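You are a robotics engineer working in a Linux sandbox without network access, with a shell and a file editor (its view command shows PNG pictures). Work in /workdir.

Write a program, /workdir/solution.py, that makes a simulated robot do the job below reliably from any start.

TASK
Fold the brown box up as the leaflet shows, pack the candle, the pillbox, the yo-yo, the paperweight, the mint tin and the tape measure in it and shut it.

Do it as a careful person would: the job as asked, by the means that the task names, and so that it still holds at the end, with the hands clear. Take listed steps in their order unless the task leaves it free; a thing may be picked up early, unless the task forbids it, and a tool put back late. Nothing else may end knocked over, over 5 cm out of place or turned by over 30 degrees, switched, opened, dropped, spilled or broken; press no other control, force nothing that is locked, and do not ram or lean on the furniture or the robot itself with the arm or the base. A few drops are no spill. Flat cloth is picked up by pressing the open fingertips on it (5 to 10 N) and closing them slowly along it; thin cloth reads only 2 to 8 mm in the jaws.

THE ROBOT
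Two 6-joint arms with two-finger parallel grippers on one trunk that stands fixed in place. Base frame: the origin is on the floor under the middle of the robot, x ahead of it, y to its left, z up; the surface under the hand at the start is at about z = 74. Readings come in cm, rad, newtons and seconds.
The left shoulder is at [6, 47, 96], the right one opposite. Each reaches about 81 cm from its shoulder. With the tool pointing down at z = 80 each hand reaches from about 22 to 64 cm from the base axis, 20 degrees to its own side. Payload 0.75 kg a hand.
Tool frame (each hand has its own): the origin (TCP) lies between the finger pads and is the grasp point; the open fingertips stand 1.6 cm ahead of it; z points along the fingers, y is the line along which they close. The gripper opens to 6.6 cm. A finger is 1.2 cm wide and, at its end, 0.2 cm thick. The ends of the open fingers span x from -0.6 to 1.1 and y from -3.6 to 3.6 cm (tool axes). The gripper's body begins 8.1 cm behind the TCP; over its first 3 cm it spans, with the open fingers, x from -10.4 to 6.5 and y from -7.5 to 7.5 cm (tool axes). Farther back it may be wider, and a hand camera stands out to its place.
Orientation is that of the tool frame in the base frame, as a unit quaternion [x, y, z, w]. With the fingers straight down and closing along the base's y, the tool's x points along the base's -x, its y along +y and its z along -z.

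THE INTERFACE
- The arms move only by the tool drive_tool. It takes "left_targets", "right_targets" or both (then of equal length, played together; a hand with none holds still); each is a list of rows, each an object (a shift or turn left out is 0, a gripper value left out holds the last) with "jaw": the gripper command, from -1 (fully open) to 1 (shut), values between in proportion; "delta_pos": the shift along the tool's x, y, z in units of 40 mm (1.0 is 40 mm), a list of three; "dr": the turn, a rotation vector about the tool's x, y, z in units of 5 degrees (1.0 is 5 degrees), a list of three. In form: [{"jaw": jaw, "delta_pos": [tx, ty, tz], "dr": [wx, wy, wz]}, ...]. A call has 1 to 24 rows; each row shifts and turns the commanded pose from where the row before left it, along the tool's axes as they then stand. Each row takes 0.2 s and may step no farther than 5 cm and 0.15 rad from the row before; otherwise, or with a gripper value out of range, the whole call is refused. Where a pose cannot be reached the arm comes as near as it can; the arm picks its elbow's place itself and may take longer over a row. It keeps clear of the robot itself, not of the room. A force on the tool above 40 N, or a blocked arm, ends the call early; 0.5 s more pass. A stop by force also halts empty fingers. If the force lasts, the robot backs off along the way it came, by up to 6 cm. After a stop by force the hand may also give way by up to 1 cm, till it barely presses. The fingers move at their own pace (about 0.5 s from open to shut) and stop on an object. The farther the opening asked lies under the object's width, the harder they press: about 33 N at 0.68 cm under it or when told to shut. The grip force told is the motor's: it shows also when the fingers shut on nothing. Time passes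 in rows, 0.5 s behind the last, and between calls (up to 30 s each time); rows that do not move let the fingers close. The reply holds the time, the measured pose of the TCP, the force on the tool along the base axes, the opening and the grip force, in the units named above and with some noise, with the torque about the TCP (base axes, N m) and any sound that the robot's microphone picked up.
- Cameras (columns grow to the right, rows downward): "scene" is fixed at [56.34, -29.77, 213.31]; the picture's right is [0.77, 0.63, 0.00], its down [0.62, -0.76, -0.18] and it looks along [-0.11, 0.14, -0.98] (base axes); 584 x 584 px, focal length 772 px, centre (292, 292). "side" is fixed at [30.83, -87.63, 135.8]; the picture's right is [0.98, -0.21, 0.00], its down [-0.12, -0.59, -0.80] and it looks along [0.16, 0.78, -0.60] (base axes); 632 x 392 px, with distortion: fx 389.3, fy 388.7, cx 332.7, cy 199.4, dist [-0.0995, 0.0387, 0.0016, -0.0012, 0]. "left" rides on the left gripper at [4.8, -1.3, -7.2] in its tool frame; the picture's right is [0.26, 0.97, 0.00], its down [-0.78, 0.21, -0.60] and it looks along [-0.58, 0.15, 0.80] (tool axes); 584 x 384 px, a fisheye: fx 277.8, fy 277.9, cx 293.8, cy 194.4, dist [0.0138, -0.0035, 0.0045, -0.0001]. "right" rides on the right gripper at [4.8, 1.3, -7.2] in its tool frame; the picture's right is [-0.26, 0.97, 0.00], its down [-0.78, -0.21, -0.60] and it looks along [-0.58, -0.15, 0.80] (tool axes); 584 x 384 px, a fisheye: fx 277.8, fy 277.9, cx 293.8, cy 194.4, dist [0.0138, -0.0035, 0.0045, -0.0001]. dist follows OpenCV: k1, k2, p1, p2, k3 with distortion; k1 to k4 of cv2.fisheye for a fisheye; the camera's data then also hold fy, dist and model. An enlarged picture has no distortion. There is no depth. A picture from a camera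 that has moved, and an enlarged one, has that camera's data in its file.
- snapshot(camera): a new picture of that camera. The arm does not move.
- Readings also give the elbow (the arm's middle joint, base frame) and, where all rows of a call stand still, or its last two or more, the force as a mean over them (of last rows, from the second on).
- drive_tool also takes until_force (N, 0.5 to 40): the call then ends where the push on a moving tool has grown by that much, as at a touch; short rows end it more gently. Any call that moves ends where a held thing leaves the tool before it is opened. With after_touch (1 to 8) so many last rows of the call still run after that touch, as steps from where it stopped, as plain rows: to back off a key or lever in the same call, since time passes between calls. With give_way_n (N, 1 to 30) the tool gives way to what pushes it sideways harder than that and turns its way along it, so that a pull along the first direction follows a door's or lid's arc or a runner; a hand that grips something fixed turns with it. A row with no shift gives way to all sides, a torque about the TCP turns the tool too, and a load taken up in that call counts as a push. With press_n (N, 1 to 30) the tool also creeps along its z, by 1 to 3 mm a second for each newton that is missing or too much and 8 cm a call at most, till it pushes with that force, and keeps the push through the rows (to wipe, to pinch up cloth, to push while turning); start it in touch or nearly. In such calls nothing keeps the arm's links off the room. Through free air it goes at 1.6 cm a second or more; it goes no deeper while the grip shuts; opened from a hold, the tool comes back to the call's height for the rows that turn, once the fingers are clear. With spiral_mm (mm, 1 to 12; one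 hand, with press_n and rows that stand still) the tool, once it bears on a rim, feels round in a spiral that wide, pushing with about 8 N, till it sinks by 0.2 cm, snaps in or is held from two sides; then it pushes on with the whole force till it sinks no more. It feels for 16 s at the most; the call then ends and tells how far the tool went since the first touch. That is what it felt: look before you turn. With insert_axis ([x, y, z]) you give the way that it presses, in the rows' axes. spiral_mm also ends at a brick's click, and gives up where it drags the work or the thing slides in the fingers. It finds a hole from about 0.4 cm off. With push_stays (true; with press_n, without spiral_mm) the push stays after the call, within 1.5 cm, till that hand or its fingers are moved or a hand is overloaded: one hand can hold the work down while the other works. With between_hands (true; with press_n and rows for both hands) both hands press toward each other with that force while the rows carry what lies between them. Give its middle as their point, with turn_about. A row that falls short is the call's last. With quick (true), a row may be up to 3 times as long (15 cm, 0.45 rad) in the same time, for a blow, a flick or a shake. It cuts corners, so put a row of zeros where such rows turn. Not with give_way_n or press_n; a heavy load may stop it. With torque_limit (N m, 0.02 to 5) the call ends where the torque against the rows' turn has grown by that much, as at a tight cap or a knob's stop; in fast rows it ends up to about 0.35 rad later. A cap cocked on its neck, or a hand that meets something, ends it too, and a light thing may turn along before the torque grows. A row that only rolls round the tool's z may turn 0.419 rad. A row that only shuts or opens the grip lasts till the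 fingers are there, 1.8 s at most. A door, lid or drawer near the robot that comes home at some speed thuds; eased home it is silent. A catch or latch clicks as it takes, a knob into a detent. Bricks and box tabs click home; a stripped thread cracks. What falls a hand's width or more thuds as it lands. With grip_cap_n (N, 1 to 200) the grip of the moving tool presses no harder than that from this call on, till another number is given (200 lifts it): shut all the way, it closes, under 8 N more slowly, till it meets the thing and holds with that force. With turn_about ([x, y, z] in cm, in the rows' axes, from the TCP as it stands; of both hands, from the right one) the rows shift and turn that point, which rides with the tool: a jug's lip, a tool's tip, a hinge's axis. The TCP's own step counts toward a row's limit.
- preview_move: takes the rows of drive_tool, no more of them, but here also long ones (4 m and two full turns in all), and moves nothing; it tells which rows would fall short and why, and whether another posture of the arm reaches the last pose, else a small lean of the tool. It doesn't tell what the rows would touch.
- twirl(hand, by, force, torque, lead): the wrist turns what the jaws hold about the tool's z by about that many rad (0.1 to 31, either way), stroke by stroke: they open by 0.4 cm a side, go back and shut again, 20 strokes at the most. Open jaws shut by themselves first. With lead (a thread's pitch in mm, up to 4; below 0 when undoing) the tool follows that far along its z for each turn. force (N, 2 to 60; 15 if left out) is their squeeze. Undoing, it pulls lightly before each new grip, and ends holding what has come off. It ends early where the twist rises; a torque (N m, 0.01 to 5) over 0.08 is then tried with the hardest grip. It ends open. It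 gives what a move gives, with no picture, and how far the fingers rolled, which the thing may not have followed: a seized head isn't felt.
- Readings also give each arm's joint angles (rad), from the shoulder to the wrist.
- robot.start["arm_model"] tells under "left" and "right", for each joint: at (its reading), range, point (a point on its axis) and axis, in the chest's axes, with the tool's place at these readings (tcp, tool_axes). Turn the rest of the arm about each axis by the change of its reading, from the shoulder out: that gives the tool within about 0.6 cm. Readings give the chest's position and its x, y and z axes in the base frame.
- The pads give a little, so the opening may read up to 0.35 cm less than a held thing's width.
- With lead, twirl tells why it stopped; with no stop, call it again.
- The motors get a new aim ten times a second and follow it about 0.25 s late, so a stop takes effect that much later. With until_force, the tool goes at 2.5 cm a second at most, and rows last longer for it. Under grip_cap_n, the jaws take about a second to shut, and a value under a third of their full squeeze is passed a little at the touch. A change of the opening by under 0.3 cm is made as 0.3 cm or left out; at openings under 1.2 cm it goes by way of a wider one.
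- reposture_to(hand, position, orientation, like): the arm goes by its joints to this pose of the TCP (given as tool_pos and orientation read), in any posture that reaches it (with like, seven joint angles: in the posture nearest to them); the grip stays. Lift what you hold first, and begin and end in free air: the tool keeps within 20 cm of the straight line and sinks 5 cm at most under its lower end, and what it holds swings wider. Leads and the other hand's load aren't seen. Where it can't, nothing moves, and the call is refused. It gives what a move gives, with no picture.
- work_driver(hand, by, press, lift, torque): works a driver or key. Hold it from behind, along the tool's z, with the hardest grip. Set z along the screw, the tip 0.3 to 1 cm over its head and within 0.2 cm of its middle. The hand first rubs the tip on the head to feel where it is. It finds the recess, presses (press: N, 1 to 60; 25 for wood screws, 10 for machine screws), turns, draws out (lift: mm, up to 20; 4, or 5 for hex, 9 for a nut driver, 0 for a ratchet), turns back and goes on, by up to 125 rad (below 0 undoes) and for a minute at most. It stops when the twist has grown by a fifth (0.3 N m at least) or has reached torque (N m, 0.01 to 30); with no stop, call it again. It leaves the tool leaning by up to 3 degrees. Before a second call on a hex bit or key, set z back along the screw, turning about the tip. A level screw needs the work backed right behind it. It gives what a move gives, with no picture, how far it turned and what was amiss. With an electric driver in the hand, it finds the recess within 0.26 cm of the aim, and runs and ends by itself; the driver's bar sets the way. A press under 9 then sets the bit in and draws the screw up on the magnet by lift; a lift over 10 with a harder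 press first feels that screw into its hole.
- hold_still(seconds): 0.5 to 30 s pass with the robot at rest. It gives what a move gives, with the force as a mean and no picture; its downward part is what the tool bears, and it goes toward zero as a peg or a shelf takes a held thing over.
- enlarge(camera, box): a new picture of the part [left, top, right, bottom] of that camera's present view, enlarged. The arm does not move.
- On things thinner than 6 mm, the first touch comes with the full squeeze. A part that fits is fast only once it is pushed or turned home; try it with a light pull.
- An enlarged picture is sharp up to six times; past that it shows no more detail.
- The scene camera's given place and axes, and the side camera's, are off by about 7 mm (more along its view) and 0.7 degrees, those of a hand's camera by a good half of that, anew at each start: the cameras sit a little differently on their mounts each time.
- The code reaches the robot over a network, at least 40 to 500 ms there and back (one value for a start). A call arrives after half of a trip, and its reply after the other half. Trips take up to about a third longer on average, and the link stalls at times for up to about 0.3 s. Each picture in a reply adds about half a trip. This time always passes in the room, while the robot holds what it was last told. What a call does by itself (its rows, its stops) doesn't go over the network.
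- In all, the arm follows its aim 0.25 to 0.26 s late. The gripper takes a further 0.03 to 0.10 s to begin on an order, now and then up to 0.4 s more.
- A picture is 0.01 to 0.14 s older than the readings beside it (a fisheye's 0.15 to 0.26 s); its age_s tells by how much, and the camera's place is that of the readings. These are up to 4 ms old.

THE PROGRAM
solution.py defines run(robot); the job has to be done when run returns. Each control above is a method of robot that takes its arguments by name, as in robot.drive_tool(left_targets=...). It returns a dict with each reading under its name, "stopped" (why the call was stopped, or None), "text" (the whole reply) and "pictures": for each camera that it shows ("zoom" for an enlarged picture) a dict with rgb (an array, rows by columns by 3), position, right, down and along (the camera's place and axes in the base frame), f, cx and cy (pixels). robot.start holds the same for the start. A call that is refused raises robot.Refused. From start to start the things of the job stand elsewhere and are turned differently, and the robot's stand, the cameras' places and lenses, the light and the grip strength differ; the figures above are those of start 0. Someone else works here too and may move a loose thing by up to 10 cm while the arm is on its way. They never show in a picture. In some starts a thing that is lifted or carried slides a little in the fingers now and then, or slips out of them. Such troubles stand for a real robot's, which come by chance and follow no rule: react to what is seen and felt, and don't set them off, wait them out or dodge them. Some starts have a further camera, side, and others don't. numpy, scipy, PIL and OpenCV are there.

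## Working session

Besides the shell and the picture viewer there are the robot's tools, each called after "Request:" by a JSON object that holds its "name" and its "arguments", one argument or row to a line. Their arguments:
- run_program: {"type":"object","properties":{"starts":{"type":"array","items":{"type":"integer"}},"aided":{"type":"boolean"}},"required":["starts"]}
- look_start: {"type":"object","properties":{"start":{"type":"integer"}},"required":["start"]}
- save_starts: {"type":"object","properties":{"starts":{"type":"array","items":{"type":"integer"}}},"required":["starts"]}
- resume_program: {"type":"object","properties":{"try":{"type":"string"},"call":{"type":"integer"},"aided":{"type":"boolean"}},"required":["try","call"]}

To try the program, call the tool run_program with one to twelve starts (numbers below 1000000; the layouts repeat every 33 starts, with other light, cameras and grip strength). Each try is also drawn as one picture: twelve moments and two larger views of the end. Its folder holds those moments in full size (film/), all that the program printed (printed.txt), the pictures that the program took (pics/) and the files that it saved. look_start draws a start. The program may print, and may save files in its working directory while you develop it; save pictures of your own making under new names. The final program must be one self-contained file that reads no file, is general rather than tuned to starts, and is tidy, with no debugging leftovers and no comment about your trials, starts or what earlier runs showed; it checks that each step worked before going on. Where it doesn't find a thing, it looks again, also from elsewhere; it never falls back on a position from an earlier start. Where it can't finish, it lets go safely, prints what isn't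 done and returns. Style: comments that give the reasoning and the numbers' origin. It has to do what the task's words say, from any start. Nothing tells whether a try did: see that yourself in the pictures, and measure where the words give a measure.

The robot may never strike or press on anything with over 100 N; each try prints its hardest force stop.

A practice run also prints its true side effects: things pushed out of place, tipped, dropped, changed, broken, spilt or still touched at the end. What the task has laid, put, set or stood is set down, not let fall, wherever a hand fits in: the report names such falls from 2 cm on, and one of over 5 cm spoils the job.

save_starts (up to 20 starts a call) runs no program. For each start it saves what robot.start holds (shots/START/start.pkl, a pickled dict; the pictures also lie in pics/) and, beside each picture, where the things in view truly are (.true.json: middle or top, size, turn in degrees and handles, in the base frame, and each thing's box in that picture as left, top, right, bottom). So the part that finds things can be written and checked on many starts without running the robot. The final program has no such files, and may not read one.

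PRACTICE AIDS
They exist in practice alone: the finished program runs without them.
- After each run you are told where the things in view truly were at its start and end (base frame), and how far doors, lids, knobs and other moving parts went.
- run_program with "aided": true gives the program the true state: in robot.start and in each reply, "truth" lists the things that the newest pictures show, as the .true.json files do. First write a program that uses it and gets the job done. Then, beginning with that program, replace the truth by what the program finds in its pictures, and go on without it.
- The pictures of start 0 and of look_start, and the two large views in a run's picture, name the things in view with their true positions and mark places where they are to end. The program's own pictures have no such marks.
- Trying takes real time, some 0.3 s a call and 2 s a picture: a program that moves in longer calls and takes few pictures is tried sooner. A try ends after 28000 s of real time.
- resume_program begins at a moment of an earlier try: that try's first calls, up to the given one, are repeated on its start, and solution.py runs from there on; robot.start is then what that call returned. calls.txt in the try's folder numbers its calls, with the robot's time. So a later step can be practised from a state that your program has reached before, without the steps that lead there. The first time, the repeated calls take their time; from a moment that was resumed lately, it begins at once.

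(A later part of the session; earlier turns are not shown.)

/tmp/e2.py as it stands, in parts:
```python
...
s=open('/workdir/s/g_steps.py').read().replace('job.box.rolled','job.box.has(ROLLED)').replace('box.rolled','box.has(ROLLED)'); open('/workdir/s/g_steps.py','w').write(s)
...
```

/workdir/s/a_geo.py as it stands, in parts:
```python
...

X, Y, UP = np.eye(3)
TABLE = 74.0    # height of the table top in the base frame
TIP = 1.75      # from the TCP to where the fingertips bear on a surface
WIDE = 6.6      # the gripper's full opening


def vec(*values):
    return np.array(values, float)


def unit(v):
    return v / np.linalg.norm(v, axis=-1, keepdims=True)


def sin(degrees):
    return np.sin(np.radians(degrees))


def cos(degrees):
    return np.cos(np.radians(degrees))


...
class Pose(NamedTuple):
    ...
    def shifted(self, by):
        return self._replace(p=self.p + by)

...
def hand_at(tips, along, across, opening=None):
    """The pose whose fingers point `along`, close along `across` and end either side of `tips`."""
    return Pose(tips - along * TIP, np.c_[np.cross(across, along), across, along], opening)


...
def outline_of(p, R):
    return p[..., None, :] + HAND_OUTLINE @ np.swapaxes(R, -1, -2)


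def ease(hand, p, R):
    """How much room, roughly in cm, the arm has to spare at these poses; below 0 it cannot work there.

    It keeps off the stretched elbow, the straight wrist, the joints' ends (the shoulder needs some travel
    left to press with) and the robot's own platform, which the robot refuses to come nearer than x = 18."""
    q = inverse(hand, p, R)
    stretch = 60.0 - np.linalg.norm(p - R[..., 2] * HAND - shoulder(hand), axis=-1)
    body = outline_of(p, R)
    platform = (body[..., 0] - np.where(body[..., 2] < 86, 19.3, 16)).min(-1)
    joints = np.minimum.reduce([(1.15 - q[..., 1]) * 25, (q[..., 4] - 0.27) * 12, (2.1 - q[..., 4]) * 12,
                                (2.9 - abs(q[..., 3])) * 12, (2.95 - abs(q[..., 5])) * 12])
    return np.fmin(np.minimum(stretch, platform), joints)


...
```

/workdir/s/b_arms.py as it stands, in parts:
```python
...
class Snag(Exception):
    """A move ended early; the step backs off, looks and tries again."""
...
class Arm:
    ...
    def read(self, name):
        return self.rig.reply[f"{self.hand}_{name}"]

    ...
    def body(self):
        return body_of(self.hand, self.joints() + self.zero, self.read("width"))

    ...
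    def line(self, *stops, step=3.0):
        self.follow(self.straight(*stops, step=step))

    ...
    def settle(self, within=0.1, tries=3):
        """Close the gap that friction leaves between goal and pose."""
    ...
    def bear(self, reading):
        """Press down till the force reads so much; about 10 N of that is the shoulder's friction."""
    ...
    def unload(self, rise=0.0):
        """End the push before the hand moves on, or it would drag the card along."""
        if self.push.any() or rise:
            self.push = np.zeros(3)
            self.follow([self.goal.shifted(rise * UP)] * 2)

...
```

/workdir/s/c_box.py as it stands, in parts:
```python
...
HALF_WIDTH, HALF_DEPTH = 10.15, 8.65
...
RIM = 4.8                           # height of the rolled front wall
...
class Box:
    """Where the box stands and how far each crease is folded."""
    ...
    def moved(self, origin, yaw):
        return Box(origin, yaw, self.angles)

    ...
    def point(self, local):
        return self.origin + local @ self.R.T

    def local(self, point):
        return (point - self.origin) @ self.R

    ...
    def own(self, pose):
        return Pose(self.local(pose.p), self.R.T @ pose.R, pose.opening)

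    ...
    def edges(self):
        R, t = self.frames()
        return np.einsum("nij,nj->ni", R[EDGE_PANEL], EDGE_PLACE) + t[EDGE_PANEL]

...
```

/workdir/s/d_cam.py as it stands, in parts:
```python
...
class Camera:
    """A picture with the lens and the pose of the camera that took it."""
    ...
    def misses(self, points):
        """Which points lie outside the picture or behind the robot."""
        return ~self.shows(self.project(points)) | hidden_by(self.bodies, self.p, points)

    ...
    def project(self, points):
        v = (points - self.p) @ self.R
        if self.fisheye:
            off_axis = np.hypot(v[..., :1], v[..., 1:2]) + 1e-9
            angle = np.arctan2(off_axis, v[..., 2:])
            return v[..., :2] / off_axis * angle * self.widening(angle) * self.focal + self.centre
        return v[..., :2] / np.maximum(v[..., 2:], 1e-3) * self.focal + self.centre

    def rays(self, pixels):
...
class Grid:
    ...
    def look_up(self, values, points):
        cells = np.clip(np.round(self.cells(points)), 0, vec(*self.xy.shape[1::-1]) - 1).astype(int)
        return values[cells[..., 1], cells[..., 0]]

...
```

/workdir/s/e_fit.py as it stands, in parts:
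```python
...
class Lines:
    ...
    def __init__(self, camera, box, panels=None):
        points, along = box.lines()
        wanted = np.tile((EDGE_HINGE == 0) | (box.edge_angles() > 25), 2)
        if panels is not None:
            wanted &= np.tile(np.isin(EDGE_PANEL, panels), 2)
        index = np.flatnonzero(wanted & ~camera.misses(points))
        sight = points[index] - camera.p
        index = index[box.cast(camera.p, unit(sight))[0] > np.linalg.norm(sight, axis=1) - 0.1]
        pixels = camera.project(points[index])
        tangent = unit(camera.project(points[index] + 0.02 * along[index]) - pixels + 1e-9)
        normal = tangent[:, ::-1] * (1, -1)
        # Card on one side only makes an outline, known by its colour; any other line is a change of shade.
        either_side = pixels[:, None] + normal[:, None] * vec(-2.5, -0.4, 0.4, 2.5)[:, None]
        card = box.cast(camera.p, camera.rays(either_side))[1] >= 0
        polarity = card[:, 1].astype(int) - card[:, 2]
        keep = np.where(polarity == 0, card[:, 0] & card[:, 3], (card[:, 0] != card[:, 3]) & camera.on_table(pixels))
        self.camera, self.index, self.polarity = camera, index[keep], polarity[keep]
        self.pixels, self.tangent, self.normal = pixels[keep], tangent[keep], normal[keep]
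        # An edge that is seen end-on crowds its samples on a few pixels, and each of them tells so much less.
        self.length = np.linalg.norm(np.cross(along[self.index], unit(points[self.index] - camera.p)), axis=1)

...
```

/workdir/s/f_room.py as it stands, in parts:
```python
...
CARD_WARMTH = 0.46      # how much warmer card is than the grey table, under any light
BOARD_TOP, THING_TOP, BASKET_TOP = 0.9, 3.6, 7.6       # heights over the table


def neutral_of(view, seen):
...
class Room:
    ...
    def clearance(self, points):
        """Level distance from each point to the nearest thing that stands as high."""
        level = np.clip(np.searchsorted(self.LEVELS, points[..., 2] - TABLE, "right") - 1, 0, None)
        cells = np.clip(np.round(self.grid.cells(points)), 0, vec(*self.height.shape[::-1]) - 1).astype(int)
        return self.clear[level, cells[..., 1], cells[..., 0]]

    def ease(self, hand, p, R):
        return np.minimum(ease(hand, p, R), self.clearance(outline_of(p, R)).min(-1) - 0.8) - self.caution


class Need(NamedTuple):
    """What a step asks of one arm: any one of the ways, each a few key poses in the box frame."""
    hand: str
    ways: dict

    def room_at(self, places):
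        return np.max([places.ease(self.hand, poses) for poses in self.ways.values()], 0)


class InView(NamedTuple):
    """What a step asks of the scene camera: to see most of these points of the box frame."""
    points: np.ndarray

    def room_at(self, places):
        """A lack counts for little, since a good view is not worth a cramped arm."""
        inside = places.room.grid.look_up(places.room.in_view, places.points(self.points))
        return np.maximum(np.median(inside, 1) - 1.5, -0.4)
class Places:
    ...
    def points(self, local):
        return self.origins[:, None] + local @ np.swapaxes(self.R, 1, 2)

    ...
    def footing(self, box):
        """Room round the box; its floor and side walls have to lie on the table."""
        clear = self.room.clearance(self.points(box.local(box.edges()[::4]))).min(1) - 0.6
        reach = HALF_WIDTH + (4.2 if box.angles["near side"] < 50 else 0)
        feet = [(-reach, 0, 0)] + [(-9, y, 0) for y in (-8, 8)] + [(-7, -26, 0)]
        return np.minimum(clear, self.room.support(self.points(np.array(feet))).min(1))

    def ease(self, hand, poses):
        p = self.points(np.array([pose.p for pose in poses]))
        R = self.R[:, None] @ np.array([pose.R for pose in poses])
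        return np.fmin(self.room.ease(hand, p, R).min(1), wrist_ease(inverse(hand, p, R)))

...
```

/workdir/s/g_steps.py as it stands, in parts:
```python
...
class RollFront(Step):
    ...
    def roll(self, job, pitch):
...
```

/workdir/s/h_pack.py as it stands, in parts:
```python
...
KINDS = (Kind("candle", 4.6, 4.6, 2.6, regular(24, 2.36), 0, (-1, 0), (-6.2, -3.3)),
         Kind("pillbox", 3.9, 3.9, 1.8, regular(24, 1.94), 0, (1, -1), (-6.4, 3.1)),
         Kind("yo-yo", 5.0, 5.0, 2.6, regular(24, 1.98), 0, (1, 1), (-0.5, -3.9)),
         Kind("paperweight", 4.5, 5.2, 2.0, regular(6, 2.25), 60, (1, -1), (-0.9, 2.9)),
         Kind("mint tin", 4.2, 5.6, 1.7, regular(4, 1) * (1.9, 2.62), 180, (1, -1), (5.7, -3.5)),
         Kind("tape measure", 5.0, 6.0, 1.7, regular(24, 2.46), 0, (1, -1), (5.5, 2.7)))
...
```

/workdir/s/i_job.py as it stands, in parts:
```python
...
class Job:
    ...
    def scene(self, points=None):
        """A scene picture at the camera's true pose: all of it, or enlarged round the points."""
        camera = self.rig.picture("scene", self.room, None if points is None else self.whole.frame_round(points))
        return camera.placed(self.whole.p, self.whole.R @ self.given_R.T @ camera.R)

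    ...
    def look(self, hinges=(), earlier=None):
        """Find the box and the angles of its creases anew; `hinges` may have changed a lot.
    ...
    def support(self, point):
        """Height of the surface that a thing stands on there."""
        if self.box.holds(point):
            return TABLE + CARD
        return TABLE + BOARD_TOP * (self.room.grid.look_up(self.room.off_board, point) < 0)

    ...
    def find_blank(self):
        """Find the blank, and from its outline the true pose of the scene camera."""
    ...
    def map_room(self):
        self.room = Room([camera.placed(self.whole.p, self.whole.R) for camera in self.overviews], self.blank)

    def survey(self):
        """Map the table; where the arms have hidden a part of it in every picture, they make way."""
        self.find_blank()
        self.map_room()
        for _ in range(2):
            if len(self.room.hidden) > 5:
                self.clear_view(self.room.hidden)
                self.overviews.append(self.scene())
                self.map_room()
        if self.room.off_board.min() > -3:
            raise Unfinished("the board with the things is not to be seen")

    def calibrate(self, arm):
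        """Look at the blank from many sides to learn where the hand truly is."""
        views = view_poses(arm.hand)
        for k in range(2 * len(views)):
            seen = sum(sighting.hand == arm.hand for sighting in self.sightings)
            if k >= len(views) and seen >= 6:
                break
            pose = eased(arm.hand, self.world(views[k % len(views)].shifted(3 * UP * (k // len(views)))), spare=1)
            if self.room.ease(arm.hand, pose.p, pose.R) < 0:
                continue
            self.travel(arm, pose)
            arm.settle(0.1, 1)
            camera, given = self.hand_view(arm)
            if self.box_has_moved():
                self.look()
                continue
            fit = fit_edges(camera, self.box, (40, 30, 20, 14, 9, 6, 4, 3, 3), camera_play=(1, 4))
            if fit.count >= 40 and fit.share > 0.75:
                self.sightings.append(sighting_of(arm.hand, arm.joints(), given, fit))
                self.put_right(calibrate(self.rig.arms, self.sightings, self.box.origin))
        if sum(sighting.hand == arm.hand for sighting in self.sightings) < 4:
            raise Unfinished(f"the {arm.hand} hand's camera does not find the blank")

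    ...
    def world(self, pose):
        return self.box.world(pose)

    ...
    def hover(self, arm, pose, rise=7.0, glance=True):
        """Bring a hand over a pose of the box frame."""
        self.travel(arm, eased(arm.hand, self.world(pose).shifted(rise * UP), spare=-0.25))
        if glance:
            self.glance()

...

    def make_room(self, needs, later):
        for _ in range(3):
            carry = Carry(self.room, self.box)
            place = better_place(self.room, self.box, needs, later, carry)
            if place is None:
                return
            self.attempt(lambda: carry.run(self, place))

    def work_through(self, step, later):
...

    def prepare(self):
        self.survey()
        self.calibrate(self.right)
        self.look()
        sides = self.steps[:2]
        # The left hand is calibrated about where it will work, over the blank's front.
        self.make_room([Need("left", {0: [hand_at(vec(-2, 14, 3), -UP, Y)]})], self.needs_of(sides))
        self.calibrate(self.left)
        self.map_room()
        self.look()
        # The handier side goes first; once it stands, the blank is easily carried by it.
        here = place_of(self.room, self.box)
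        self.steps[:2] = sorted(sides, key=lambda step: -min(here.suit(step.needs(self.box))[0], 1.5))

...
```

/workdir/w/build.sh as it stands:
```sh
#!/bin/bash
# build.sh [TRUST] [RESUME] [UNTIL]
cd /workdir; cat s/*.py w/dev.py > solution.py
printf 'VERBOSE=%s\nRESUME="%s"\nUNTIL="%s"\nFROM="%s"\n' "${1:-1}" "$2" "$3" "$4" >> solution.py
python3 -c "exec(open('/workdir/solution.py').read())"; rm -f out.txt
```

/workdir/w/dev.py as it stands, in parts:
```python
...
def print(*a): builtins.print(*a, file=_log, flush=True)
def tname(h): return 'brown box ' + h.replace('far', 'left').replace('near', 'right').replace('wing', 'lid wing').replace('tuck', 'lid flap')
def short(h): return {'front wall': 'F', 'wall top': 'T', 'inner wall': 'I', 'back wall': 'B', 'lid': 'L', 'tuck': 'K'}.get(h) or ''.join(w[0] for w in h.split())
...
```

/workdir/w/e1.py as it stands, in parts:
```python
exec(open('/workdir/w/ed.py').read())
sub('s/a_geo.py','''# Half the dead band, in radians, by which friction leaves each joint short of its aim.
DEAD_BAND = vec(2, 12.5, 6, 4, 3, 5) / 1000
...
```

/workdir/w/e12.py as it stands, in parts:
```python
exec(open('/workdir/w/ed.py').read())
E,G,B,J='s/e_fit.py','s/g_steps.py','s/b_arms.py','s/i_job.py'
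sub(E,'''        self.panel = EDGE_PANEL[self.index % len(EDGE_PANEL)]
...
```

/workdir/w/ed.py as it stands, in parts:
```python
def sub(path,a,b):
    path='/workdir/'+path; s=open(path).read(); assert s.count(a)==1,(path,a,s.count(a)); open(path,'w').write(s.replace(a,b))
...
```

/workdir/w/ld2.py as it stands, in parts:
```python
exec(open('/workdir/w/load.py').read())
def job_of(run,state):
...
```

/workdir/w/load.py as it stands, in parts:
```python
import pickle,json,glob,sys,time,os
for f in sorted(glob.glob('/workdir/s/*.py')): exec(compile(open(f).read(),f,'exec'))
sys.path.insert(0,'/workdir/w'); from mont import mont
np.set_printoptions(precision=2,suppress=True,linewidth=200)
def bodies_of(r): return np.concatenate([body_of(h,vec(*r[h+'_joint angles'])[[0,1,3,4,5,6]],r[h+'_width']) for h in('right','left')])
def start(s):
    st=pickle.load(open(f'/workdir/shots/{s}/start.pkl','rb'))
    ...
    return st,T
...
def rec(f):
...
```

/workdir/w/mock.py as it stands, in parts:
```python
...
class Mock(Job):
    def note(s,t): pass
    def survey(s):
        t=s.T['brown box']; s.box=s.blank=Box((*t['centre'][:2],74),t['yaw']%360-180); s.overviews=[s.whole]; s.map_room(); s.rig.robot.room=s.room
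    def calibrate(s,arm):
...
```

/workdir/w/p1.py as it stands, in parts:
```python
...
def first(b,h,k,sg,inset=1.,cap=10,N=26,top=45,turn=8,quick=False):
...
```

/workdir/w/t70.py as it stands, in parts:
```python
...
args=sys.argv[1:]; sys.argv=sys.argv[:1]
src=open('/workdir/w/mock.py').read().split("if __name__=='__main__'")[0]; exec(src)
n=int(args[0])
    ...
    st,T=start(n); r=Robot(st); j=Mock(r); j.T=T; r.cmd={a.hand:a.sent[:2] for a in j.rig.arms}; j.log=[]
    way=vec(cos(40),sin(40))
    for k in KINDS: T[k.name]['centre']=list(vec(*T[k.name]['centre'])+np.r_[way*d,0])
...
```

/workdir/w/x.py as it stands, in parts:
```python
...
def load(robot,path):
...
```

```bash
cd /workdir && cat > w/t71.py <<'EOF'
exec(open('/workdir/w/load.py').read())
for n in range(33):
    st,T=start(n); c=np.mean([T[k.name]['centre'][:2] for k in KINDS],0); t=T['brown box']; yaw=t['yaw']%360-180
    b=Box((*t['centre'][:2],74),yaw); e=b.edges()
    way=vec(cos(T['candle']['yaw']-100),sin(T['candle']['yaw']-100))
    P=np.array([T[k.name]['centre'][:2] for k in KINDS]); way=np.linalg.svd(P-c)[2][0]; way*=np.sign(way[1])
    d=vec(38,-10)-c; u,v=abs(d@way)-14,abs(d@vec(-way[1],way[0]))-9.5
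    print(n,'box',t['centre'][:2],round(yaw),'minx',e[:,0].min().round(1),'share x<18',(e[:,0]<18).mean().round(2),'board',c.round(1),round(np.degrees(np.arctan2(way[1],way[0]))),'off',round(np.hypot(max(u,0),max(v,0)) if max(u,v)>0 else max(u,v),1))
EOF
python3 w/t71.py; python3 w/t70.py 3 15 16 17; cat s/c_box.py | sed -n 1,110p
```

```text
0 box [41.4, -15.2] 8 minx 25.4 share x<18 0.0 board [43.2 17.6] 180 off 18.1
1 box [44.0, -12.8] -3 minx 28.9 share x<18 0.0 board [42.9 20.4] 6 off 20.3
2 box [44.5, -8.4] -10 minx 26.6 share x<18 0.0 board [57.4 26. ] 6 off 25.8
3 box [27.2, -34.8] -53 minx -4.0 share x<18 0.37 board [43.  -2.1] 50 off -4.7
4 box [40.2, -18.7] 20 minx 22.4 share x<18 0.0 board [43.3 13.2] 6 off 12.9
5 box [40.5, -11.8] 11 minx 24.0 share x<18 0.0 board [43.1 18.1] 2 off 18.4
6 box [44.5, -16.4] 23 minx 26.4 share x<18 0.0 board [43.6 19. ] 172 off 20.0
7 box [39.7, -10.1] -10 minx 21.8 share x<18 0.0 board [43.8 21. ] 178 off 21.7
8 box [46.0, -13.5] 1 minx 31.2 share x<18 0.0 board [43.9 19.2] 3 off 19.4
9 box [41.6, -8.2] -30 minx 16.4 share x<18 0.01 board [50.8 22.5] 2 off 22.6
10 box [45.9, -13.0] -32 minx 20.1 share x<18 0.0 board [43.1 17.7] 3 off 18.0
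11 box [42.8, -26.4] -29 minx 17.9 share x<18 0.0 board [44.2 11. ] 2 off 11.3
12 box [41.3, -26.9] 17 minx 23.9 share x<18 0.0 board [52.7  9.7] 10 off 8.4
13 box [31.6, -13.0] -1 minx 16.8 share x<18 0.07 board [39.9 19.5] 173 off 20.0
14 box [46.0, -7.6] -2 minx 31.0 share x<18 0.0 board [44.4 24.5] 0 off 25.0
15 box [47.0, -21.6] 4 minx 31.7 share x<18 0.0 board [42.  18.1] 95 off 13.7
16 box [41.4, -8.8] -16 minx 21.0 share x<18 0.0 board [49.5 20.4] 173 off 22.1
17 box [44.5, -6.4] -9 minx 27.0 share x<18 0.0 board [36.1 31.8] 87 off 27.7
18 box [47.3, -24.5] 15 minx 30.2 share x<18 0.0 board [48.5  9. ] 2 off 9.1
19 box [43.5, -23.3] 8 minx 27.5 share x<18 0.0 board [40.9 16.1] 83 off 12.3
20 box [43.4, -0.8] -2 minx 28.4 share x<18 0.0 board [43.1 27.8] 3 off 28.0
21 box [46.2, -14.8] -30 minx 21.0 share x<18 0.0 board [43.6 21.5] 90 off 17.4
22 box [42.0, -15.5] 26 minx 23.6 share x<18 0.0 board [43.1 19.1] 179 off 19.7
23 box [41.7, -18.4] -24 minx 18.4 share x<18 0.0 board [39.9 14. ] 172 off 14.5
24 box [43.9, -7.4] 9 minx 27.7 share x<18 0.0 board [59.  25.1] 0 off 26.5
25 box [42.5, -14.9] -18 minx 21.3 share x<18 0.0 board [39.7 21.5] 0 off 22.0
26 box [47.2, -15.0] -5 minx 31.4 share x<18 0.0 board [43.4 19.8] 89 off 15.9
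27 box [44.0, -3.3] -13 minx 24.8 share x<18 0.0 board [44.5 30.1] 172 off 31.1
28 box [43.4, -14.2] 11 minx 26.9 share x<18 0.0 board [43.6 18.4] 5 off 18.4
29 box [47.7, -18.3] -11 minx 29.3 share x<18 0.0 board [43.1 13. ] 3 off 13.2
30 box [35.0, -14.8] -33 minx 9.0 share x<18 0.13 board [42.2 16.6] 1 off 17.1
31 box [47.0, -8.6] 20 minx 29.2 share x<18 0.0 board [48.6 23.7] 179 off 24.4
32 box [40.2, -3.3] -12 minx 21.4 share x<18 0.0 board [35.9 30.8] 82 off 26.1
15.0 t1231 n519 cal6 cal>(32,-19,-53) cal8 Foldtns>(41,-28,-56) RaiseFtfw>(34,-20,-12) RollFriis>(35,-12,28) Foldftt>(35,-12,16) mR20 cL30(52,-2) cR20 pL30(52,-2) pR20 yL30(52,-2) yR20 pL35(52,-2) pR15 tR15 Shutstl>(36,-14,-8) [Shutstl -0.4] [Shutstl -0.2] | BAD RaiseFtfw:1.6/-5.4 Foldtfw:-2.3/9.0 Shutstl:-0.2/-0.4 | GAP RollFriis:-0.2 RaiseBtbw:-0.7
16.0 t1247 n523 cal6 cal>(33,-18,-53) cal8 Earbei>(42,-28,-52) RaiseFtfw>(35,-20,-12) RollFriis>(35,-12,28) Foldftt>(36,-12,12) mR20 cL30(52,-2) cR20 pL30(52,-2) pR20 yL30(52,-2) yR20 pL35(52,-2) pR15 tR20 Shutstl>(36,-13,-8) | BAD Foldtfw:-2.3/9.0 Shutstl:0.1/-0.4 | GAP RollFriis:-0.2 RaiseBtbw:-0.8
17.0 t1292 n538 cal6 cal>(34,-17,-53) cal8 Earbei>(42,-27,-52) Foldtwt>(41,-28,-44) RaiseFtfw>(35,-18,-8) RollFriis>(35,-12,32) BackEatbe>(37,-12,16) mR25 cL35(52,-2) cR20 pL30(52,-2) pR20 yL30(52,-2) yR20 pL35(52,-2) pR15 tR25 Shutstl>(37,-12,-8) | BAD Foldtfw:-1.1/9.0 Shutstl:0.1/-0.4 | GAP RollFriis:-0.2 RaiseBtbw:-0.9


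# ----------------------------------------------------------------------------------------------- box model
# Box frame: origin under the middle of the floor, Y toward the front wall, X toward the "far" side (the box
# is worked with its front to the robot's left). Outlines are measured on the flat blank.

CARD = 0.3                          # thickness; every hinge lies in the middle of it
HALF_WIDTH, HALF_DEPTH = 10.15, 8.65
WALL, ROLL_TOP, INNER_WALL, BACK_WALL, LID = 4.51, 0.67, 4.29, 4.57, 16.28     # hinge to hinge or edge
RIM = 4.8                           # height of the rolled front wall
ENDS = {"far": 1, "near": -1}


class Panel(NamedTuple):
    parent: Optional[str]
    hinge: np.ndarray       # middle of the crease, on the flat blank
    out: np.ndarray         # direction from the crease to the free edge, on the flat blank
    outline: list           # counter-clockwise


def mirrored(points):
    return [(-x, y) for x, y in points[::-1]]


def blank_panels():
    def panel(parent, x, y, out, outline):
        return Panel(parent, vec(x, y, CARD / 2), out, outline)

    def across(parent, y, out, half):
        return panel(parent, 0, y, out, half + mirrored(half))

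    panels = {
        "floor": across(None, 0, Y, [(10.15, -8.65), (10.15, 8.65)]),
        "front wall": across("floor", 8.65, Y, [(10.2, 8.65), (10.33, 9.25), (10.33, 13.16)]),
        "wall top": across("front wall", 13.16, Y, [(9.92, 13.16), (9.92, 13.83)]),
        "inner wall": across("wall top", 13.83, Y, [(9.92, 13.83), (9.62, 18.12), (7.37, 18.12), (7.18, 18.43),
                                                    (4.08, 18.43), (3.88, 18.12)]),
        "back wall": across("floor", -8.65, -Y, [(10.19, -13.22), (10.19, -8.65)]),
        "lid": across("back wall", -13.22, -Y, [(9.66, -29.5), (9.66, -13.22)]),
        "tuck": across("lid", -29.5, -Y, [(8.08, -33.24), (9.28, -29.5)]),
    }
    for end, s in ENDS.items():
        flip = list if s > 0 else mirrored
        side = f"{end} side"
        panels[side] = panel("floor", 10.15 * s, 0, s * X, flip([(10.15, -8.3), (14.7, -8.3), (14.7, 8.3),
                                                                 (10.15, 8.3)]))
        panels[f"{end} front ear"] = panel(side, 12.5 * s, 8.3, Y, flip([
            (10.52, 8.3), (14.51, 8.3), (14.51, 12.2), (13.52, 14.17), (10.52, 14.17)]))
        panels[f"{end} back ear"] = panel(side, 12.5 * s, -8.3, -Y, flip([
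            (10.52, -8.3), (10.52, -13.63), (13.52, -13.63), (14.51, -11.62), (14.51, -8.3)]))
        panels[f"{end} wing"] = panel("lid", 9.66 * s, -22.5, s * X, flip([
            (9.66, -13.8), (9.66, -28.95), (13.45, -27.45), (13.45, -17.93), (12.47, -16.05), (11.52, -14.78),
            (10.61, -14.08)]))
    return panels


PANELS = blank_panels()
NAMES = list(PANELS)
HINGES = NAMES[1:]
CELL, CORNER = 0.04, vec(-16, -35)      # grain and origin of the blank's raster


def blank_raster():
    """Which panel each point of the flat blank belongs to; -1 beside it."""
    raster = np.full((1400, 800), -1, np.int16)
    for k, panel in enumerate(PANELS.values()):
        corners = ((np.array(panel.outline) - CORNER) / CELL - 0.5) * 16
        cv2.fillPoly(raster, [np.round(corners).astype(np.int32)], k, shift=4)
    return raster


RASTER = blank_raster()


def panel_under(xy):
    cells = np.clip((xy - CORNER) / CELL, 0, [799, 1399]).astype(int)
    return RASTER[cells[..., 1], cells[..., 0]]


def edge_samples(spacing=0.45):
    """Points along all cut edges and creases: panel, place, outward normal and the crease's hinge or 0."""
    samples = []
    for k, panel in enumerate(PANELS.values()):
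        corners = np.array(panel.outline, float)
        for a, b in zip(corners, np.roll(corners, -1, 0)):
            length = np.linalg.norm(b - a)
            count, normal = int((length - 0.3) / spacing), vec(b[1] - a[1], a[0] - b[0]) / length
            for share in (np.arange(count) + 0.5) / max(count, 1):
                place = a + (b - a) * (0.15 + share * (length - 0.3)) / length
                beyond = panel_under(place + 0.08 * normal)
                if beyond < 0 or NAMES[beyond] == panel.parent or PANELS[NAMES[beyond]].parent == NAMES[k]:
                    samples.append((k, (*place, CARD / 2), (*normal, 0), max(k, beyond) * (beyond >= 0)))
    return [np.array(column) for column in zip(*samples)]


EDGE_PANEL, EDGE_PLACE, EDGE_NORMAL, EDGE_HINGE = edge_samples()
# The rolled front wall holds itself, its ears and the sides square.
ROLLED = {"front wall": 90, "wall top": 83, "inner wall": 97, "far side": 90, "near side": 90,
          "far front ear": 90, "near front ear": 90}
# So do the walls hold all that hangs on the lid, once its tuck is in.
TUCKED = {"back wall": 88, "tuck": 88, "far wing": 90, "near wing": 90, "far back ear": 90, "near back ear": 90}
SHUT = {**TUCKED, "lid": 90}
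SPRUNG = {"back wall": 47, "lid": 31, "tuck": 76}       # where they rest if the tuck does not hold


class Box:
    """Where the box stands and how far each crease is folded."""

    def __init__(self, origin, yaw, angles=None):
        self.origin, self.yaw = vec(*origin), float(yaw)
```

```bash
cd /workdir && ls runs/103_start3 runs/103_start3/pics | head -40; ls shots/36/pics shots/69/pics
```

```text
runs/103_start3:
calls.txt
film
film.png
out.txt
pics
printed.txt
solution.py
trace.txt

runs/103_start3/pics:
000_left.json
000_left.png
000_right.json
000_right.png
000_scene.json
000_scene.png
000_side.json
000_side.png
002_scene.json
002_scene.png
003_zoom.json
003_zoom.png
004_scene.json
004_scene.png
006_scene.json
006_scene.png
007_zoom.json
007_zoom.png
008_scene.json
008_scene.png
009_scene.json
009_scene.png
010_zoom.json
010_zoom.png
011_scene.json
011_scene.png
012_scene.json
012_scene.png
013_zoom.json
shots/36/pics:
000_left.json
000_left.png
000_left.true.json
000_right.json
000_right.png
000_right.true.json
000_scene.json
000_scene.png
000_scene.true.json
000_side.json
000_side.png
000_side.true.json

shots/69/pics:
000_left.json
000_left.png
000_left.true.json
000_right.json
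000_right.png
000_right.true.json
000_scene.json
000_scene.png
000_scene.true.json
000_side.json
000_side.png
000_side.true.json
```

```bash
cd /workdir && sed -i 's/way=vec(cos(40),sin(40))/way=vec(cos(50),sin(50))/' w/t70.py && python3 w/t70.py 3 14 16 18 20; python3 w/mont.py w/o.png 2 1 runs/103_start3/pics/002_scene.png runs/103_start3/pics/003_zoom.png; cat runs/103_start3/calls.txt
```

```text
14.0 t1284 n538 cal6 cal>(31,-20,-53) cal8 Foldtns>(41,-27,-56) RaiseFtfw>(33,-20,-8) RollFriis>(34,-13,28) Foldftt>(33,-12,32) Packttm>(35,-16,-8) cL25(36,-2) cR0 pL5(36,-2) pR0 yL25(36,-2) yR0 pL5(36,-2) pR0 mR15 tR15 Shutstl>(35,-13,-12) [Shutstl -0.2] | BAD carry:1.9/-2.0 RaiseFtfw:1.8/-5.4 Foldtfw:-1.1/8.5 | GAP RollFriis:-0.2
16.0 t1286 n538 cal6 cal>(33,-18,-53) cal8 Earbei>(42,-26,-52) Foldtwt>(41,-28,-44) RaiseFtfw>(34,-18,-8) RollFriis>(35,-12,32) BackEatbe>(37,-13,8) mR20 cL25(52,0) cR25 pL25(52,-0) pR20 yL25(52,0) yR25 pL25(52,0) pR20 tR20 Shutstl>(37,-12,-8) | BAD Foldtfw:-1.1/9.0 Shutstl:0.1/-0.4 | GAP RollFriis:-0.2
18.0 t1317 n542 cal6 cal>(34,-17,-53) cal8 Earbei>(42,-23,-52) Foldtwt>(35,-19,-8) RollFriis>(35,-12,32) BackEatbe>(37,-12,16) mR25 cL25(52,0) cR25 pL25(52,0) pR20 yL25(52,0) yR25 pL25(52,0) pR20 tL15(50,2) tR20 Shutstl>(39,-10,-16) | BAD Earbei:0.7/-0.4 Foldtfw:-1.1/9.0 | GAP RollFriis:-0.2 RaiseBtbw:-0.9
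Stopped (no way is found to the things that are left); looking again.
Stopped (no way is found to the things that are left); looking again.
Stopped (no way is found to the things that are left); looking again.
Stopped (no way is found to the things that are left); looking again.
Stopped (no way is found to the things that are left); looking again.
Stopped (no way is found to the things that are left); looking again.
Stopped (no way is found to the things that are left); looking again.
Stopped (no way is found to the things that are left); looking again.
Stopped (no way is found to the things that are left); looking again.
Stopped (no way is found to the things that are left); looking again.
Stopped (no way is found to the things that are left); looking again.
Giving up: packing the candle, the pillbox, the yo-yo, the paperweight does not take. Not done: packing the candle, the pillbox, the yo-yo, the paperweight, shutting the lid.
20.0 t1007 n454 cal6 cal>(35,-16,-53) cal8 Earbei>(42,-21,-52) Foldtwt>(35,-14,16) RollFriis>(38,-12,8) mR35(24,-22) mR15 tR35(24,-22) tR15 | BAD Earfei:3.7/-2.3 | GAP RollFriis:-0.8
1 4.8 s drive_tool
2 5.2 s snapshot
3 6.3 s enlarge
4 7.1 s snapshot
5 10.0 s drive_tool
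6 10.4 s snapshot
7 11.6 s enlarge
8 12.4 s snapshot
9 13.6 s snapshot
10 14.7 s enlarge
11 15.6 s snapshot
12 16.7 s snapshot
13 17.8 s enlarge
```

View /workdir/w/o.png

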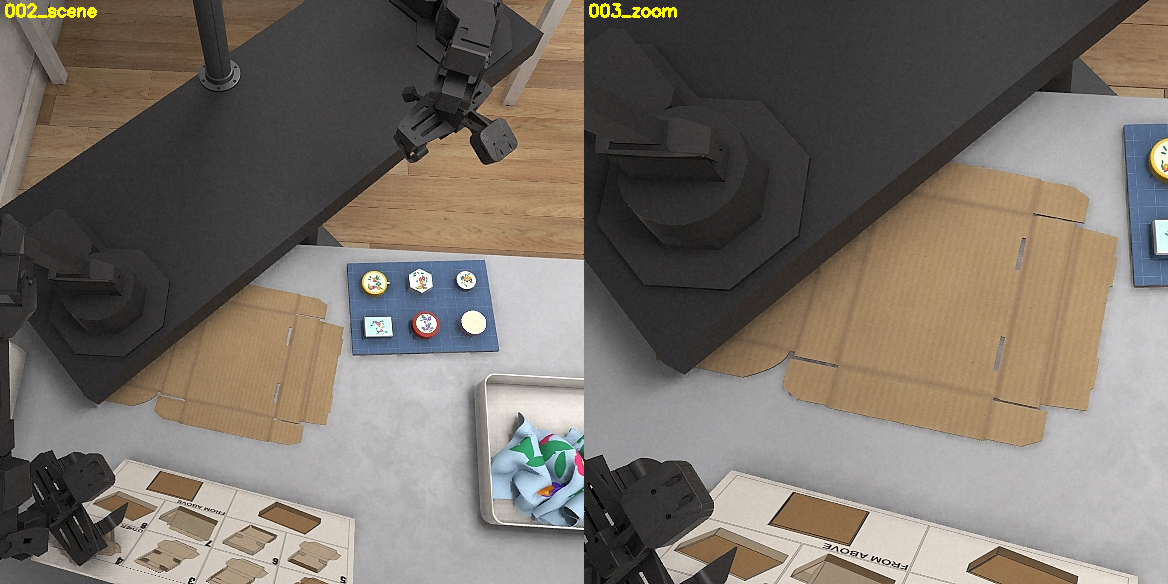

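```bash
cd /workdir && cat > w/t72.py <<'EOF'
exec(open('/workdir/w/load.py').read())
from PIL import Image
def cam(f):
    d=json.load(open(f+'.json')); d['rgb']=np.array(Image.open(f+'.png').convert('RGB')); return Camera(d,np.zeros((0,4)))
c=cam('/workdir/runs/103_start3/pics/003_zoom'); print(c.p)
for u in ((102,374),(456,93),(101,364),(555,2)):
    r=c.rays(vec(*u)); print(u,[ (c.p+r*(z-c.p[2])/r[2]).round(1)[:2] for z in (74,78,80,82,84)])
for n in (3,36,69):
    st,T=start(n); c=Camera(st['pictures']['scene'],np.zeros((0,4))); way=vec(cos(50),sin(50),0)
    print(n,c.p,c.focal,[c.project(vec(*T[k]['centre'])+16.7*way).round() for k in ('candle','pillbox')], c.project(vec(43,-2,74.9)+30.7*way).round())
EOF
python3 w/t72.py; sed -n 110,191p s/c_box.py; sed -n 135,231p s/e_fit.py
```

```text
[ 55.54 -45.94 183.42]
(102, 374) [array([ 18.5, -61. ]), array([ 19.9, -60.4]), array([ 20.6, -60.2]), array([ 21.2, -59.9]), array([ 21.9, -59.6])]
(456, 93) [array([ 19.5, -11.2]), array([ 20.9, -12.5]), array([ 21.5, -13.1]), array([ 22.2, -13.8]), array([ 22.8, -14.4])]
(101, 364) [array([ 17.6, -60.5]), array([ 19. , -59.9]), array([ 19.7, -59.7]), array([ 20.4, -59.4]), array([ 21.1, -59.1])]
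(555, 2) [array([18.6,  5.7]), array([20. ,  3.8]), array([20.7,  2.9]), array([21.3,  2. ]), array([22.,  1.])]
3 [ 55.54 -45.94 183.42] [580.8 580.8] [array([549., 310.]), array([540., 268.])] [567. 290.]
36 [ 23.79  -5.63 188.5 ] [564.1 564.1] [array([153., 223.]), array([131., 261.])] [122. 233.]
69 [ 31.93 -43.91 188.1 ] [503.5 503.5] [array([435., 192.]), array([406., 170.])] [432. 170.]
        self.origin, self.yaw = vec(*origin), float(yaw)
        self.angles = dict(angles or dict.fromkeys(HINGES, 0.0))

    def moved(self, origin, yaw):
        return Box(origin, yaw, self.angles)

    def put(self, pose):
        return self.moved(pose.p, np.degrees(np.arctan2(pose.R[1, 0], pose.R[0, 0])))

    def folded(self, angles):
        return Box(self.origin, self.yaw, {**self.angles, **angles})

    @property
    def R(self):
        return turn(UP, self.yaw)

    def point(self, local):
        return self.origin + local @ self.R.T

    def local(self, point):
        return (point - self.origin) @ self.R

    def world(self, pose):
        return Pose(self.point(pose.p), self.R @ pose.R, pose.opening)

    def own(self, pose):
        return Pose(self.local(pose.p), self.R.T @ pose.R, pose.opening)

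    def holds(self, point):
        return (abs(self.local(point)[:2]) < (HALF_WIDTH, HALF_DEPTH)).all()

    def frames(self):
        """For each panel the rotation and shift that take the flat blank's points to the base frame."""
        frames = {"floor": (self.R, self.origin)}
        for name in HINGES:
            panel = PANELS[name]
            R, t = frames[panel.parent]
            fold = turn(np.cross(panel.out, UP), self.angles[name])
            frames[name] = (R @ fold, t + R @ (panel.hinge - fold @ panel.hinge))
        return [np.array(column) for column in zip(*(frames[name] for name in NAMES))]

    def edges(self):
        R, t = self.frames()
        return np.einsum("nij,nj->ni", R[EDGE_PANEL], EDGE_PLACE) + t[EDGE_PANEL]

    def lines(self):
        """Every edge sample on the inner and then on the outer face, and the edge's direction there."""
        R = self.frames()[0][EDGE_PANEL]
        middle, out, face = self.edges(), np.einsum("nij,nj->ni", R, EDGE_NORMAL), R[..., 2]
        # The inner faces of a folded crease meet short of the hinge.
        short = np.tan(np.radians(np.clip(self.edge_angles(), 0, 120) / 2))
        inner = middle + (face - out * short[:, None]) * CARD / 2
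        return np.r_[inner, middle - face * CARD / 2], np.tile(np.cross(out, face), (2, 1))

    def edge_angles(self):
        return vec(0, *(self.angles[name] for name in HINGES))[EDGE_HINGE]

    def has(self, angles):
        return angles.items() <= self.angles.items()

    def loose_hinges(self):
        """The creases that are bent and free to swing."""
        held = HINGES if self.has(TUCKED) else ROLLED if self.has(ROLLED) else ()
        return [name for name in HINGES if self.angles[name] > 4 and name not in held]

    def cast(self, eye, rays):
        """How far each ray goes till it meets card, and the panel that it meets (-1: none)."""
        depth, met = np.full(rays.shape[:-1], np.inf), np.full(rays.shape[:-1], -1)
        for k, (R, t) in enumerate(zip(*self.frames())):
            start, along = (eye - t) @ R, rays @ R
            for face in (0.0, CARD / 2, CARD):
                reach = (face - start[2]) / (along[..., 2] + 1e-12)
                panel = panel_under(start[:2] + reach[..., None] * along[..., :2])
                hit = (reach > 0) & (reach < depth) & (panel == k)
                depth[hit], met[hit] = reach[hit], k
        return depth, met

    def front_profile(self):
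        """Joints of the front wall's strip as (y, z) from its hinge, and the direction of each piece."""
        slopes = np.cumsum([self.angles[name] for name in ("front wall", "wall top", "inner wall")])
        pieces = np.c_[cos(slopes), sin(slopes)] * vec(WALL, ROLL_TOP, INNER_WALL)[:, None]
        return np.cumsum(pieces, 0), slopes
        return [box.folded({hinge: wall, "lid": lid}) for wall, lid in sprung + held
                if box.angles["lid"] > 4 or not lid]
    # A crease that was bent well never lies flat again. An ear may stand outward, having been pressed on the
    # flat card while its side wall was bent over.
    least = -36 if hinge.endswith(" ear") and box.angles[hinge] < 20 else max(0.5 * box.angles[hinge] - 14, 0)
    return [box.folded({hinge: angle}) for angle in range(-36, 112, 3) if angle >= least]


def place_box(scene, box, panels=None):
    """The box's place in a scene picture, given about how it is folded and turned."""
    rough = find_box(scene, box, np.arange(-12, 13, 3))[0]
    anew = fit_edges(scene, rough, (14, 9, 6, 4, 3), box_play=(1.5, 3), panels=panels)
    # Where the arms hide much, a wrong place can match the silhouette; the old place then fits the lines better.
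    unmoved = fit_edges(scene, box, (4, 3), box_play=(0.5, 1), panels=panels)
    return max(anew, unmoved, key=lambda fit: Lines(scene, fit.box, panels).score())


def read_box(scene, slant, box, hinges):
    """The box's place and folds, starting from what they were; `hinges` may have changed a lot.

    From above, a flap that lies flat looks like one that is raised by 25 degrees; the hand camera's slanting
    view tells them apart."""
    def cameras():
        return scene, fit_edges(slant, box, (6, 4, 3), camera_play=(0.25, 0.5)).camera

    if "back wall" in hinges and box.angles["lid"] > 4:
        # A lid that was pushed over is shut or has sprung back; the two are so unlike that each is placed by
        # itself. A sprung lid stands so high that a few degrees shift it far, so only the tray tells the place.
        tray = place_box(scene, box.folded(SPRUNG), sorted(set(range(len(NAMES))) - set(carried_by("back wall")))).box
        box = likeliest([scene], shapes_of(tray, "back wall") + [place_box(scene, box.folded(SHUT)).box], "floor")
    else:
        box = place_box(scene, box).box
    # A rolled wall shows few lines of its own, yet one that has sprung open outscores it by more than this.
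    lead = 20 * ("front wall" in hinges and box.has(ROLLED))
    for _ in range(2 * bool(hinges)):       # a wrong shape is misplaced, and a misplaced box is misread
        for hinge in hinges:
            box = likeliest(cameras(), shapes_of(box, hinge), hinge, lead)
        box = fit_edges(scene, box, (9, 6, 4, 3), box_play=(1, 2)).box
    if "back wall" in hinges and box.angles["lid"] > 60:
        for _ in range(2):      # the slanting view is set anew by the first choice
            box = likeliest(cameras(), [box] + [box.folded({**TUCKED, "lid": k}) for k in range(76, 93, 4)], "floor")
    both = cameras()
    for changes in ((0, 4, -4, 8, -8, 12, -12), (0, 1.5, -1.5)):    # a crease's friction lets it rest so far apart
        for hinge in box.loose_hinges():
            box = likeliest(both, [box.folded({hinge: box.angles[hinge] + k}) for k in changes], hinge)
    return fit_edges(scene, box, (3, 2, 2), box_play=(0.5, 1))


# --------------------------------------------------------------------------------------------- calibration

class Sighting(NamedTuple):
    """A hand camera's pose as the readings give it, and as found from the blank's outline."""
    hand: str
    q: np.ndarray
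    given: Pose
    found: Pose
    weight: np.ndarray


def true_camera(hand, q, given, zero, mount):
    read, true = forward(hand, q), forward(hand, q + zero)
    return Pose(true.p + true.R @ (read.R.T @ (given.p - read.p) + mount[:3]),
                true.R @ spin(mount[3:]) @ read.R.T @ given.R)


def sighting_of(hand, q, given, fit):
    # The gears' backlash adds about 0.06 cm and 0.004 rad to what the picture leaves open.
    covariance = np.linalg.inv(fit.certainty) + np.diag([0.06 ** 2] * 3 + [0.004 ** 2] * 3)
    return Sighting(hand, q, given, Pose(fit.camera.p, fit.camera.R), np.linalg.cholesky(np.linalg.inv(covariance)).T)


def calibrate(arms, sightings, pivot):
    """Find the joints' zero errors and the cameras' mounts that explain the sightings.

    The blank's place is known from the scene camera only, so all that was found from it may be off by a shift
    and a turn on the table; the function that puts this right is returned."""
    # How far each may be off: arm joints, wrist joints, the mount's place and turn; then that shift and turn.
    play = np.r_[np.tile(np.repeat([0.015, 0.04, 0.6, 0.01], 3), 2), 2, 2, 2]
    first = {arm.hand: 12 * k for k, arm in enumerate(arms)}

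    def put_right(pose, x):
        return pose.turned(turn(UP, x[26]), pivot).shifted(vec(*x[24:26], 0))

    def errors(scaled):
        x, gaps = scaled * play, [scaled]
        for seen in sightings:
            model = true_camera(seen.hand, seen.q, seen.given, *x[first[seen.hand]:][:12].reshape(2, 6))
            found = put_right(seen.found, x)
            gaps.append(seen.weight @ np.r_[model.p - found.p, rotation_vector(model.R @ found.R.T)])
        return np.concatenate(gaps)

    guess = np.r_[np.ravel([(arm.zero, arm.mount) for arm in arms]), 0, 0, 0]
    best = least_squares(errors, guess / play, loss="soft_l1", f_scale=2, ftol=1e-3).x * play
    for arm in arms:
        arm.zero, arm.mount = best[first[arm.hand]:][:12].reshape(2, 6)
        arm.stand()
    return lambda pose: put_right(pose, best)
```

```bash
cd /workdir && (python3 w/mock.py $(seq 0 2) $(seq 4 16) > /tmp/mockA1.txt 2>&1 & python3 w/mock.py $(seq 17 32) > /tmp/mockA2.txt 2>&1; wait) ; cat > /tmp/e.py <<'EOF'
exec(open('/workdir/w/ed.py').read())
sub('s/a_geo.py', '''TIP = 1.75      #''', '''PLATFORM = 18.0     # the robot's own platform reaches out to this x, just above the table's level
TIP = 1.75      #''')
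sub('s/a_geo.py', '''X, Y, UP = np.eye(3)
TABLE = 74.0    # height of the table top in the base frame
PLATFORM = 18.0     # the robot's own platform reaches out to this x, just above the table's level
TIP = 1.75      # from the TCP to where the fingertips bear on a surface
WIDE = 6.6      # the gripper's full opening
''', '''X, Y, UP = np.eye(3)
TABLE = 74.0        # height of the table top in the base frame
PLATFORM = 18.0     # the robot's own platform reaches out to this x, just above the table's level
TIP = 1.75          # from the TCP to where the fingertips bear on a surface
WIDE = 6.6          # the gripper's full opening
''')
sub('s/a_geo.py', '''left to press with) and the robot's own platform, which the robot refuses to come nearer than x = 18."""''',
 '''left to press with) and the robot's platform, which the robot refuses to come near."""''')
sub('s/a_geo.py', '''(body[..., 0] - np.where(body[..., 2] < 86, 19.3, 16)).min(-1)''', '''(body[..., 0] - PLATFORM - np.where(body[..., 2] < 86, 1.3, -2)).min(-1)''')
sub('s/e_fit.py', '''        index = np.flatnonzero(wanted & ~camera.misses(points))
''', '''        index = np.flatnonzero(wanted & ~camera.misses(points) & (points[:, 0] > PLATFORM + 2))
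''')
sub('s/f_room.py', '''    def ease(self, hand, p, R):
        return np.minimum(ease(hand, p, R), self.clearance(outline_of(p, R)).min(-1) - 0.8) - self.caution
''', '''    def ease(self, hand, p, R):
        return np.minimum(ease(hand, p, R), self.clearance(outline_of(p, R)).min(-1) - 0.8) - self.caution

    def board_side(self):
        """The two corners of the board's side that lies farthest to the robot's right, the nearer one first."""
        corners = cv2.boxPoints(cv2.minAreaRect(self.grid.xy[self.off_board < 0].astype(np.float32)))
        side = min(zip(corners, np.roll(corners, 1, 0)), key=lambda ends: ends[0][1] + ends[1][1])
        return np.c_[sorted(side, key=lambda corner: corner[0]), [TABLE + BOARD_TOP] * 2]

    def board_aside(self):
        """Where that side has to go if the board covers the ground that both hands reach, or else None."""
        if self.grid.look_up(self.off_board, COMMON_GROUND) > 4:
            return None
        side, board = self.board_side(), self.grid.points(TABLE + THING_TOP + 1)[self.off_board < 0]
        way = np.cross(UP, unit(side[1] - side[0]))
        # With 12 cm the box has room; much more would take the things out of the left hand's reach.
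        shifts = np.linspace(0, (COMMON_GROUND - side[0]) @ way + 12, 17)
        free = [self.clearance(board + k * way).min() > -1 and self.support(board + k * way).mean() > 5 for k in shifts]
        return side + way * shifts[np.cumprod(free[1:]).sum()]
''')
sub('s/f_room.py', '''BOARD_TOP, THING_TOP, BASKET_TOP = 0.9, 3.6, 7.6       # heights over the table
''', '''BOARD_TOP, THING_TOP, BASKET_TOP = 0.9, 3.6, 7.6       # heights over the table
COMMON_GROUND = vec(38, -10, TABLE)     # about where the box has to stand for the steps that take both hands
''')
sub('s/f_room.py', '''        clear = self.room.clearance(self.points(box.local(box.edges()[::4]))).min(1) - 0.6
''', '''        edges = self.points(box.local(box.edges()[::4]))
        off_platform = np.where(edges[..., 2] > TABLE + 1, edges[..., 0] - PLATFORM, 9)    # flat card passes under it
        clear = np.minimum(self.room.clearance(edges), off_platform).min(1) - 0.6
''')
open('/workdir/s/g_steps.py','a').write('''

class SlideBoard(Step):
    """Press on the board's bare margin and slide it, with whatever stands on it, till that side is at `goal`."""

    def __init__(self, name, goal):
        self.name, self.goal = name, goal

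    @staticmethod
    def pose(side):
        """The fingertips stand 1.1 cm inside the edge; the things leave a margin of 2.4 cm."""
        across = unit(side[0] - side[1])
        return hand_at(side.mean(0) + 1.35 * np.cross(across, UP), -UP, across, WIDE)

    def done(self, job):
        job.survey_anew()
        return np.linalg.norm(job.room.board_side() - self.goal, axis=1).max() < 2

    def needs(self, box):
        return []

    def run(self, job):
        arm, overlap = job.right, HALF_DEPTH + 1 - job.box.local(self.goal)[:, 1].min()
        if overlap > 0:
            # The box stands where the board belongs, so it is first pushed back by its stiff front wall.
            start = hand_at(vec(0, HALF_DEPTH + 2.5, RIM - 1.5), -UP, -X, WIDE)
            job.hover(arm, start)
            arm.line(job.world(start), job.world(start.shifted(-(overlap + 2.5) * Y)), step=1)
            arm.line(job.world(start.shifted(-overlap * Y)))
            job.box = job.box.moved(job.box.point(-(overlap + 1) * Y), job.box.yaw)
            return
        start, end = self.pose(job.room.board_side()), self.pose(self.goal)
        job.hover(arm, job.box.own(start), glance=False)
        arm.line(start.shifted(UP))
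        arm.settle(0.15, 2)
        arm.line(start, step=0.5)
        if arm.pose().p[2] > start.p[2] + 0.8:
            raise Snag("something stands on the board's margin")
        arm.bear(23)
        arm.line(end, step=0.8)
        arm.line(end.shifted((end.p - arm.pose().p) * (1, 1, 0)), step=0.8)     # the drag holds the soft arm back
        arm.unload()
''')
sub('s/i_job.py', '''        self.find_blank()
        self.map_room()
        for _ in range(2):''', '''        self.map_room()
        for _ in range(2):''')
sub('s/i_job.py', '''    def calibrate(self, arm):
''', '''    def survey_anew(self):
        self.blank, self.overviews = self.box, [self.scene()]
        self.survey()

    def calibrate(self, arm):
''')
sub('s/i_job.py', '''    def make_room(self, needs, later):
        for _ in range(3):''', '''    def make_room(self, needs, later):
        for _ in range(3 * bool(needs)):''')
sub('s/i_job.py', '''    def prepare(self):
        self.survey()
        self.calibrate(self.right)
        self.look()
''', '''    def prepare(self):
        self.find_blank()
        self.survey()
        self.calibrate(self.right)
        self.look()
        self.map_room()
        aside = self.room.board_aside()
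        if aside is not None:
            self.steps.append(SlideBoard("putting the board back", self.room.board_side()))
            self.work_through(SlideBoard("sliding the board aside", aside), [])
''')
sub('w/mock.py','''    def survey(s):
        t=s.T''','''    def find_blank(s): pass
    def survey(s):
        t=s.T''')
EOF
python3 /tmp/e.py; awk 'length>120' s/*.py; (python3 w/mock.py $(seq 0 2) $(seq 4 16) > /tmp/mockB1.txt 2>&1 & python3 w/mock.py $(seq 17 32) > /tmp/mockB2.txt 2>&1; wait); diff <(cat /tmp/mockA?.txt | sed 's/cpu[0-9]*//') <(cat /tmp/mockB?.txt | sed 's/cpu[0-9]*//')
```

```text
7c7
< 7 t1234 n515  Earfei>(36,-16,-8) RollFriis>(39,-12,4) maxpitch 0 | BAD  | GAP RollFriis:-0.8
---
> 7 t1233 n515  Earfei>(36,-16,-8) RollFriis>(39,-12,4) maxpitch 0 | BAD  | GAP RollFriis:-0.8
```

```bash
cd /workdir && cat >> w/dev.py <<'EOF'
_sb = SlideBoard.done
def sb_done(self, job):
    d = _sb(self, job); print('  board side', job.room.board_side()[:, :2].round(1).tolist(), 'goal', self.goal[:, :2].round(1).tolist(), d); return d
SlideBoard.done = sb_done
EOF
w/build.sh 1 "" "folding" ""
```

```text
(no output)
```

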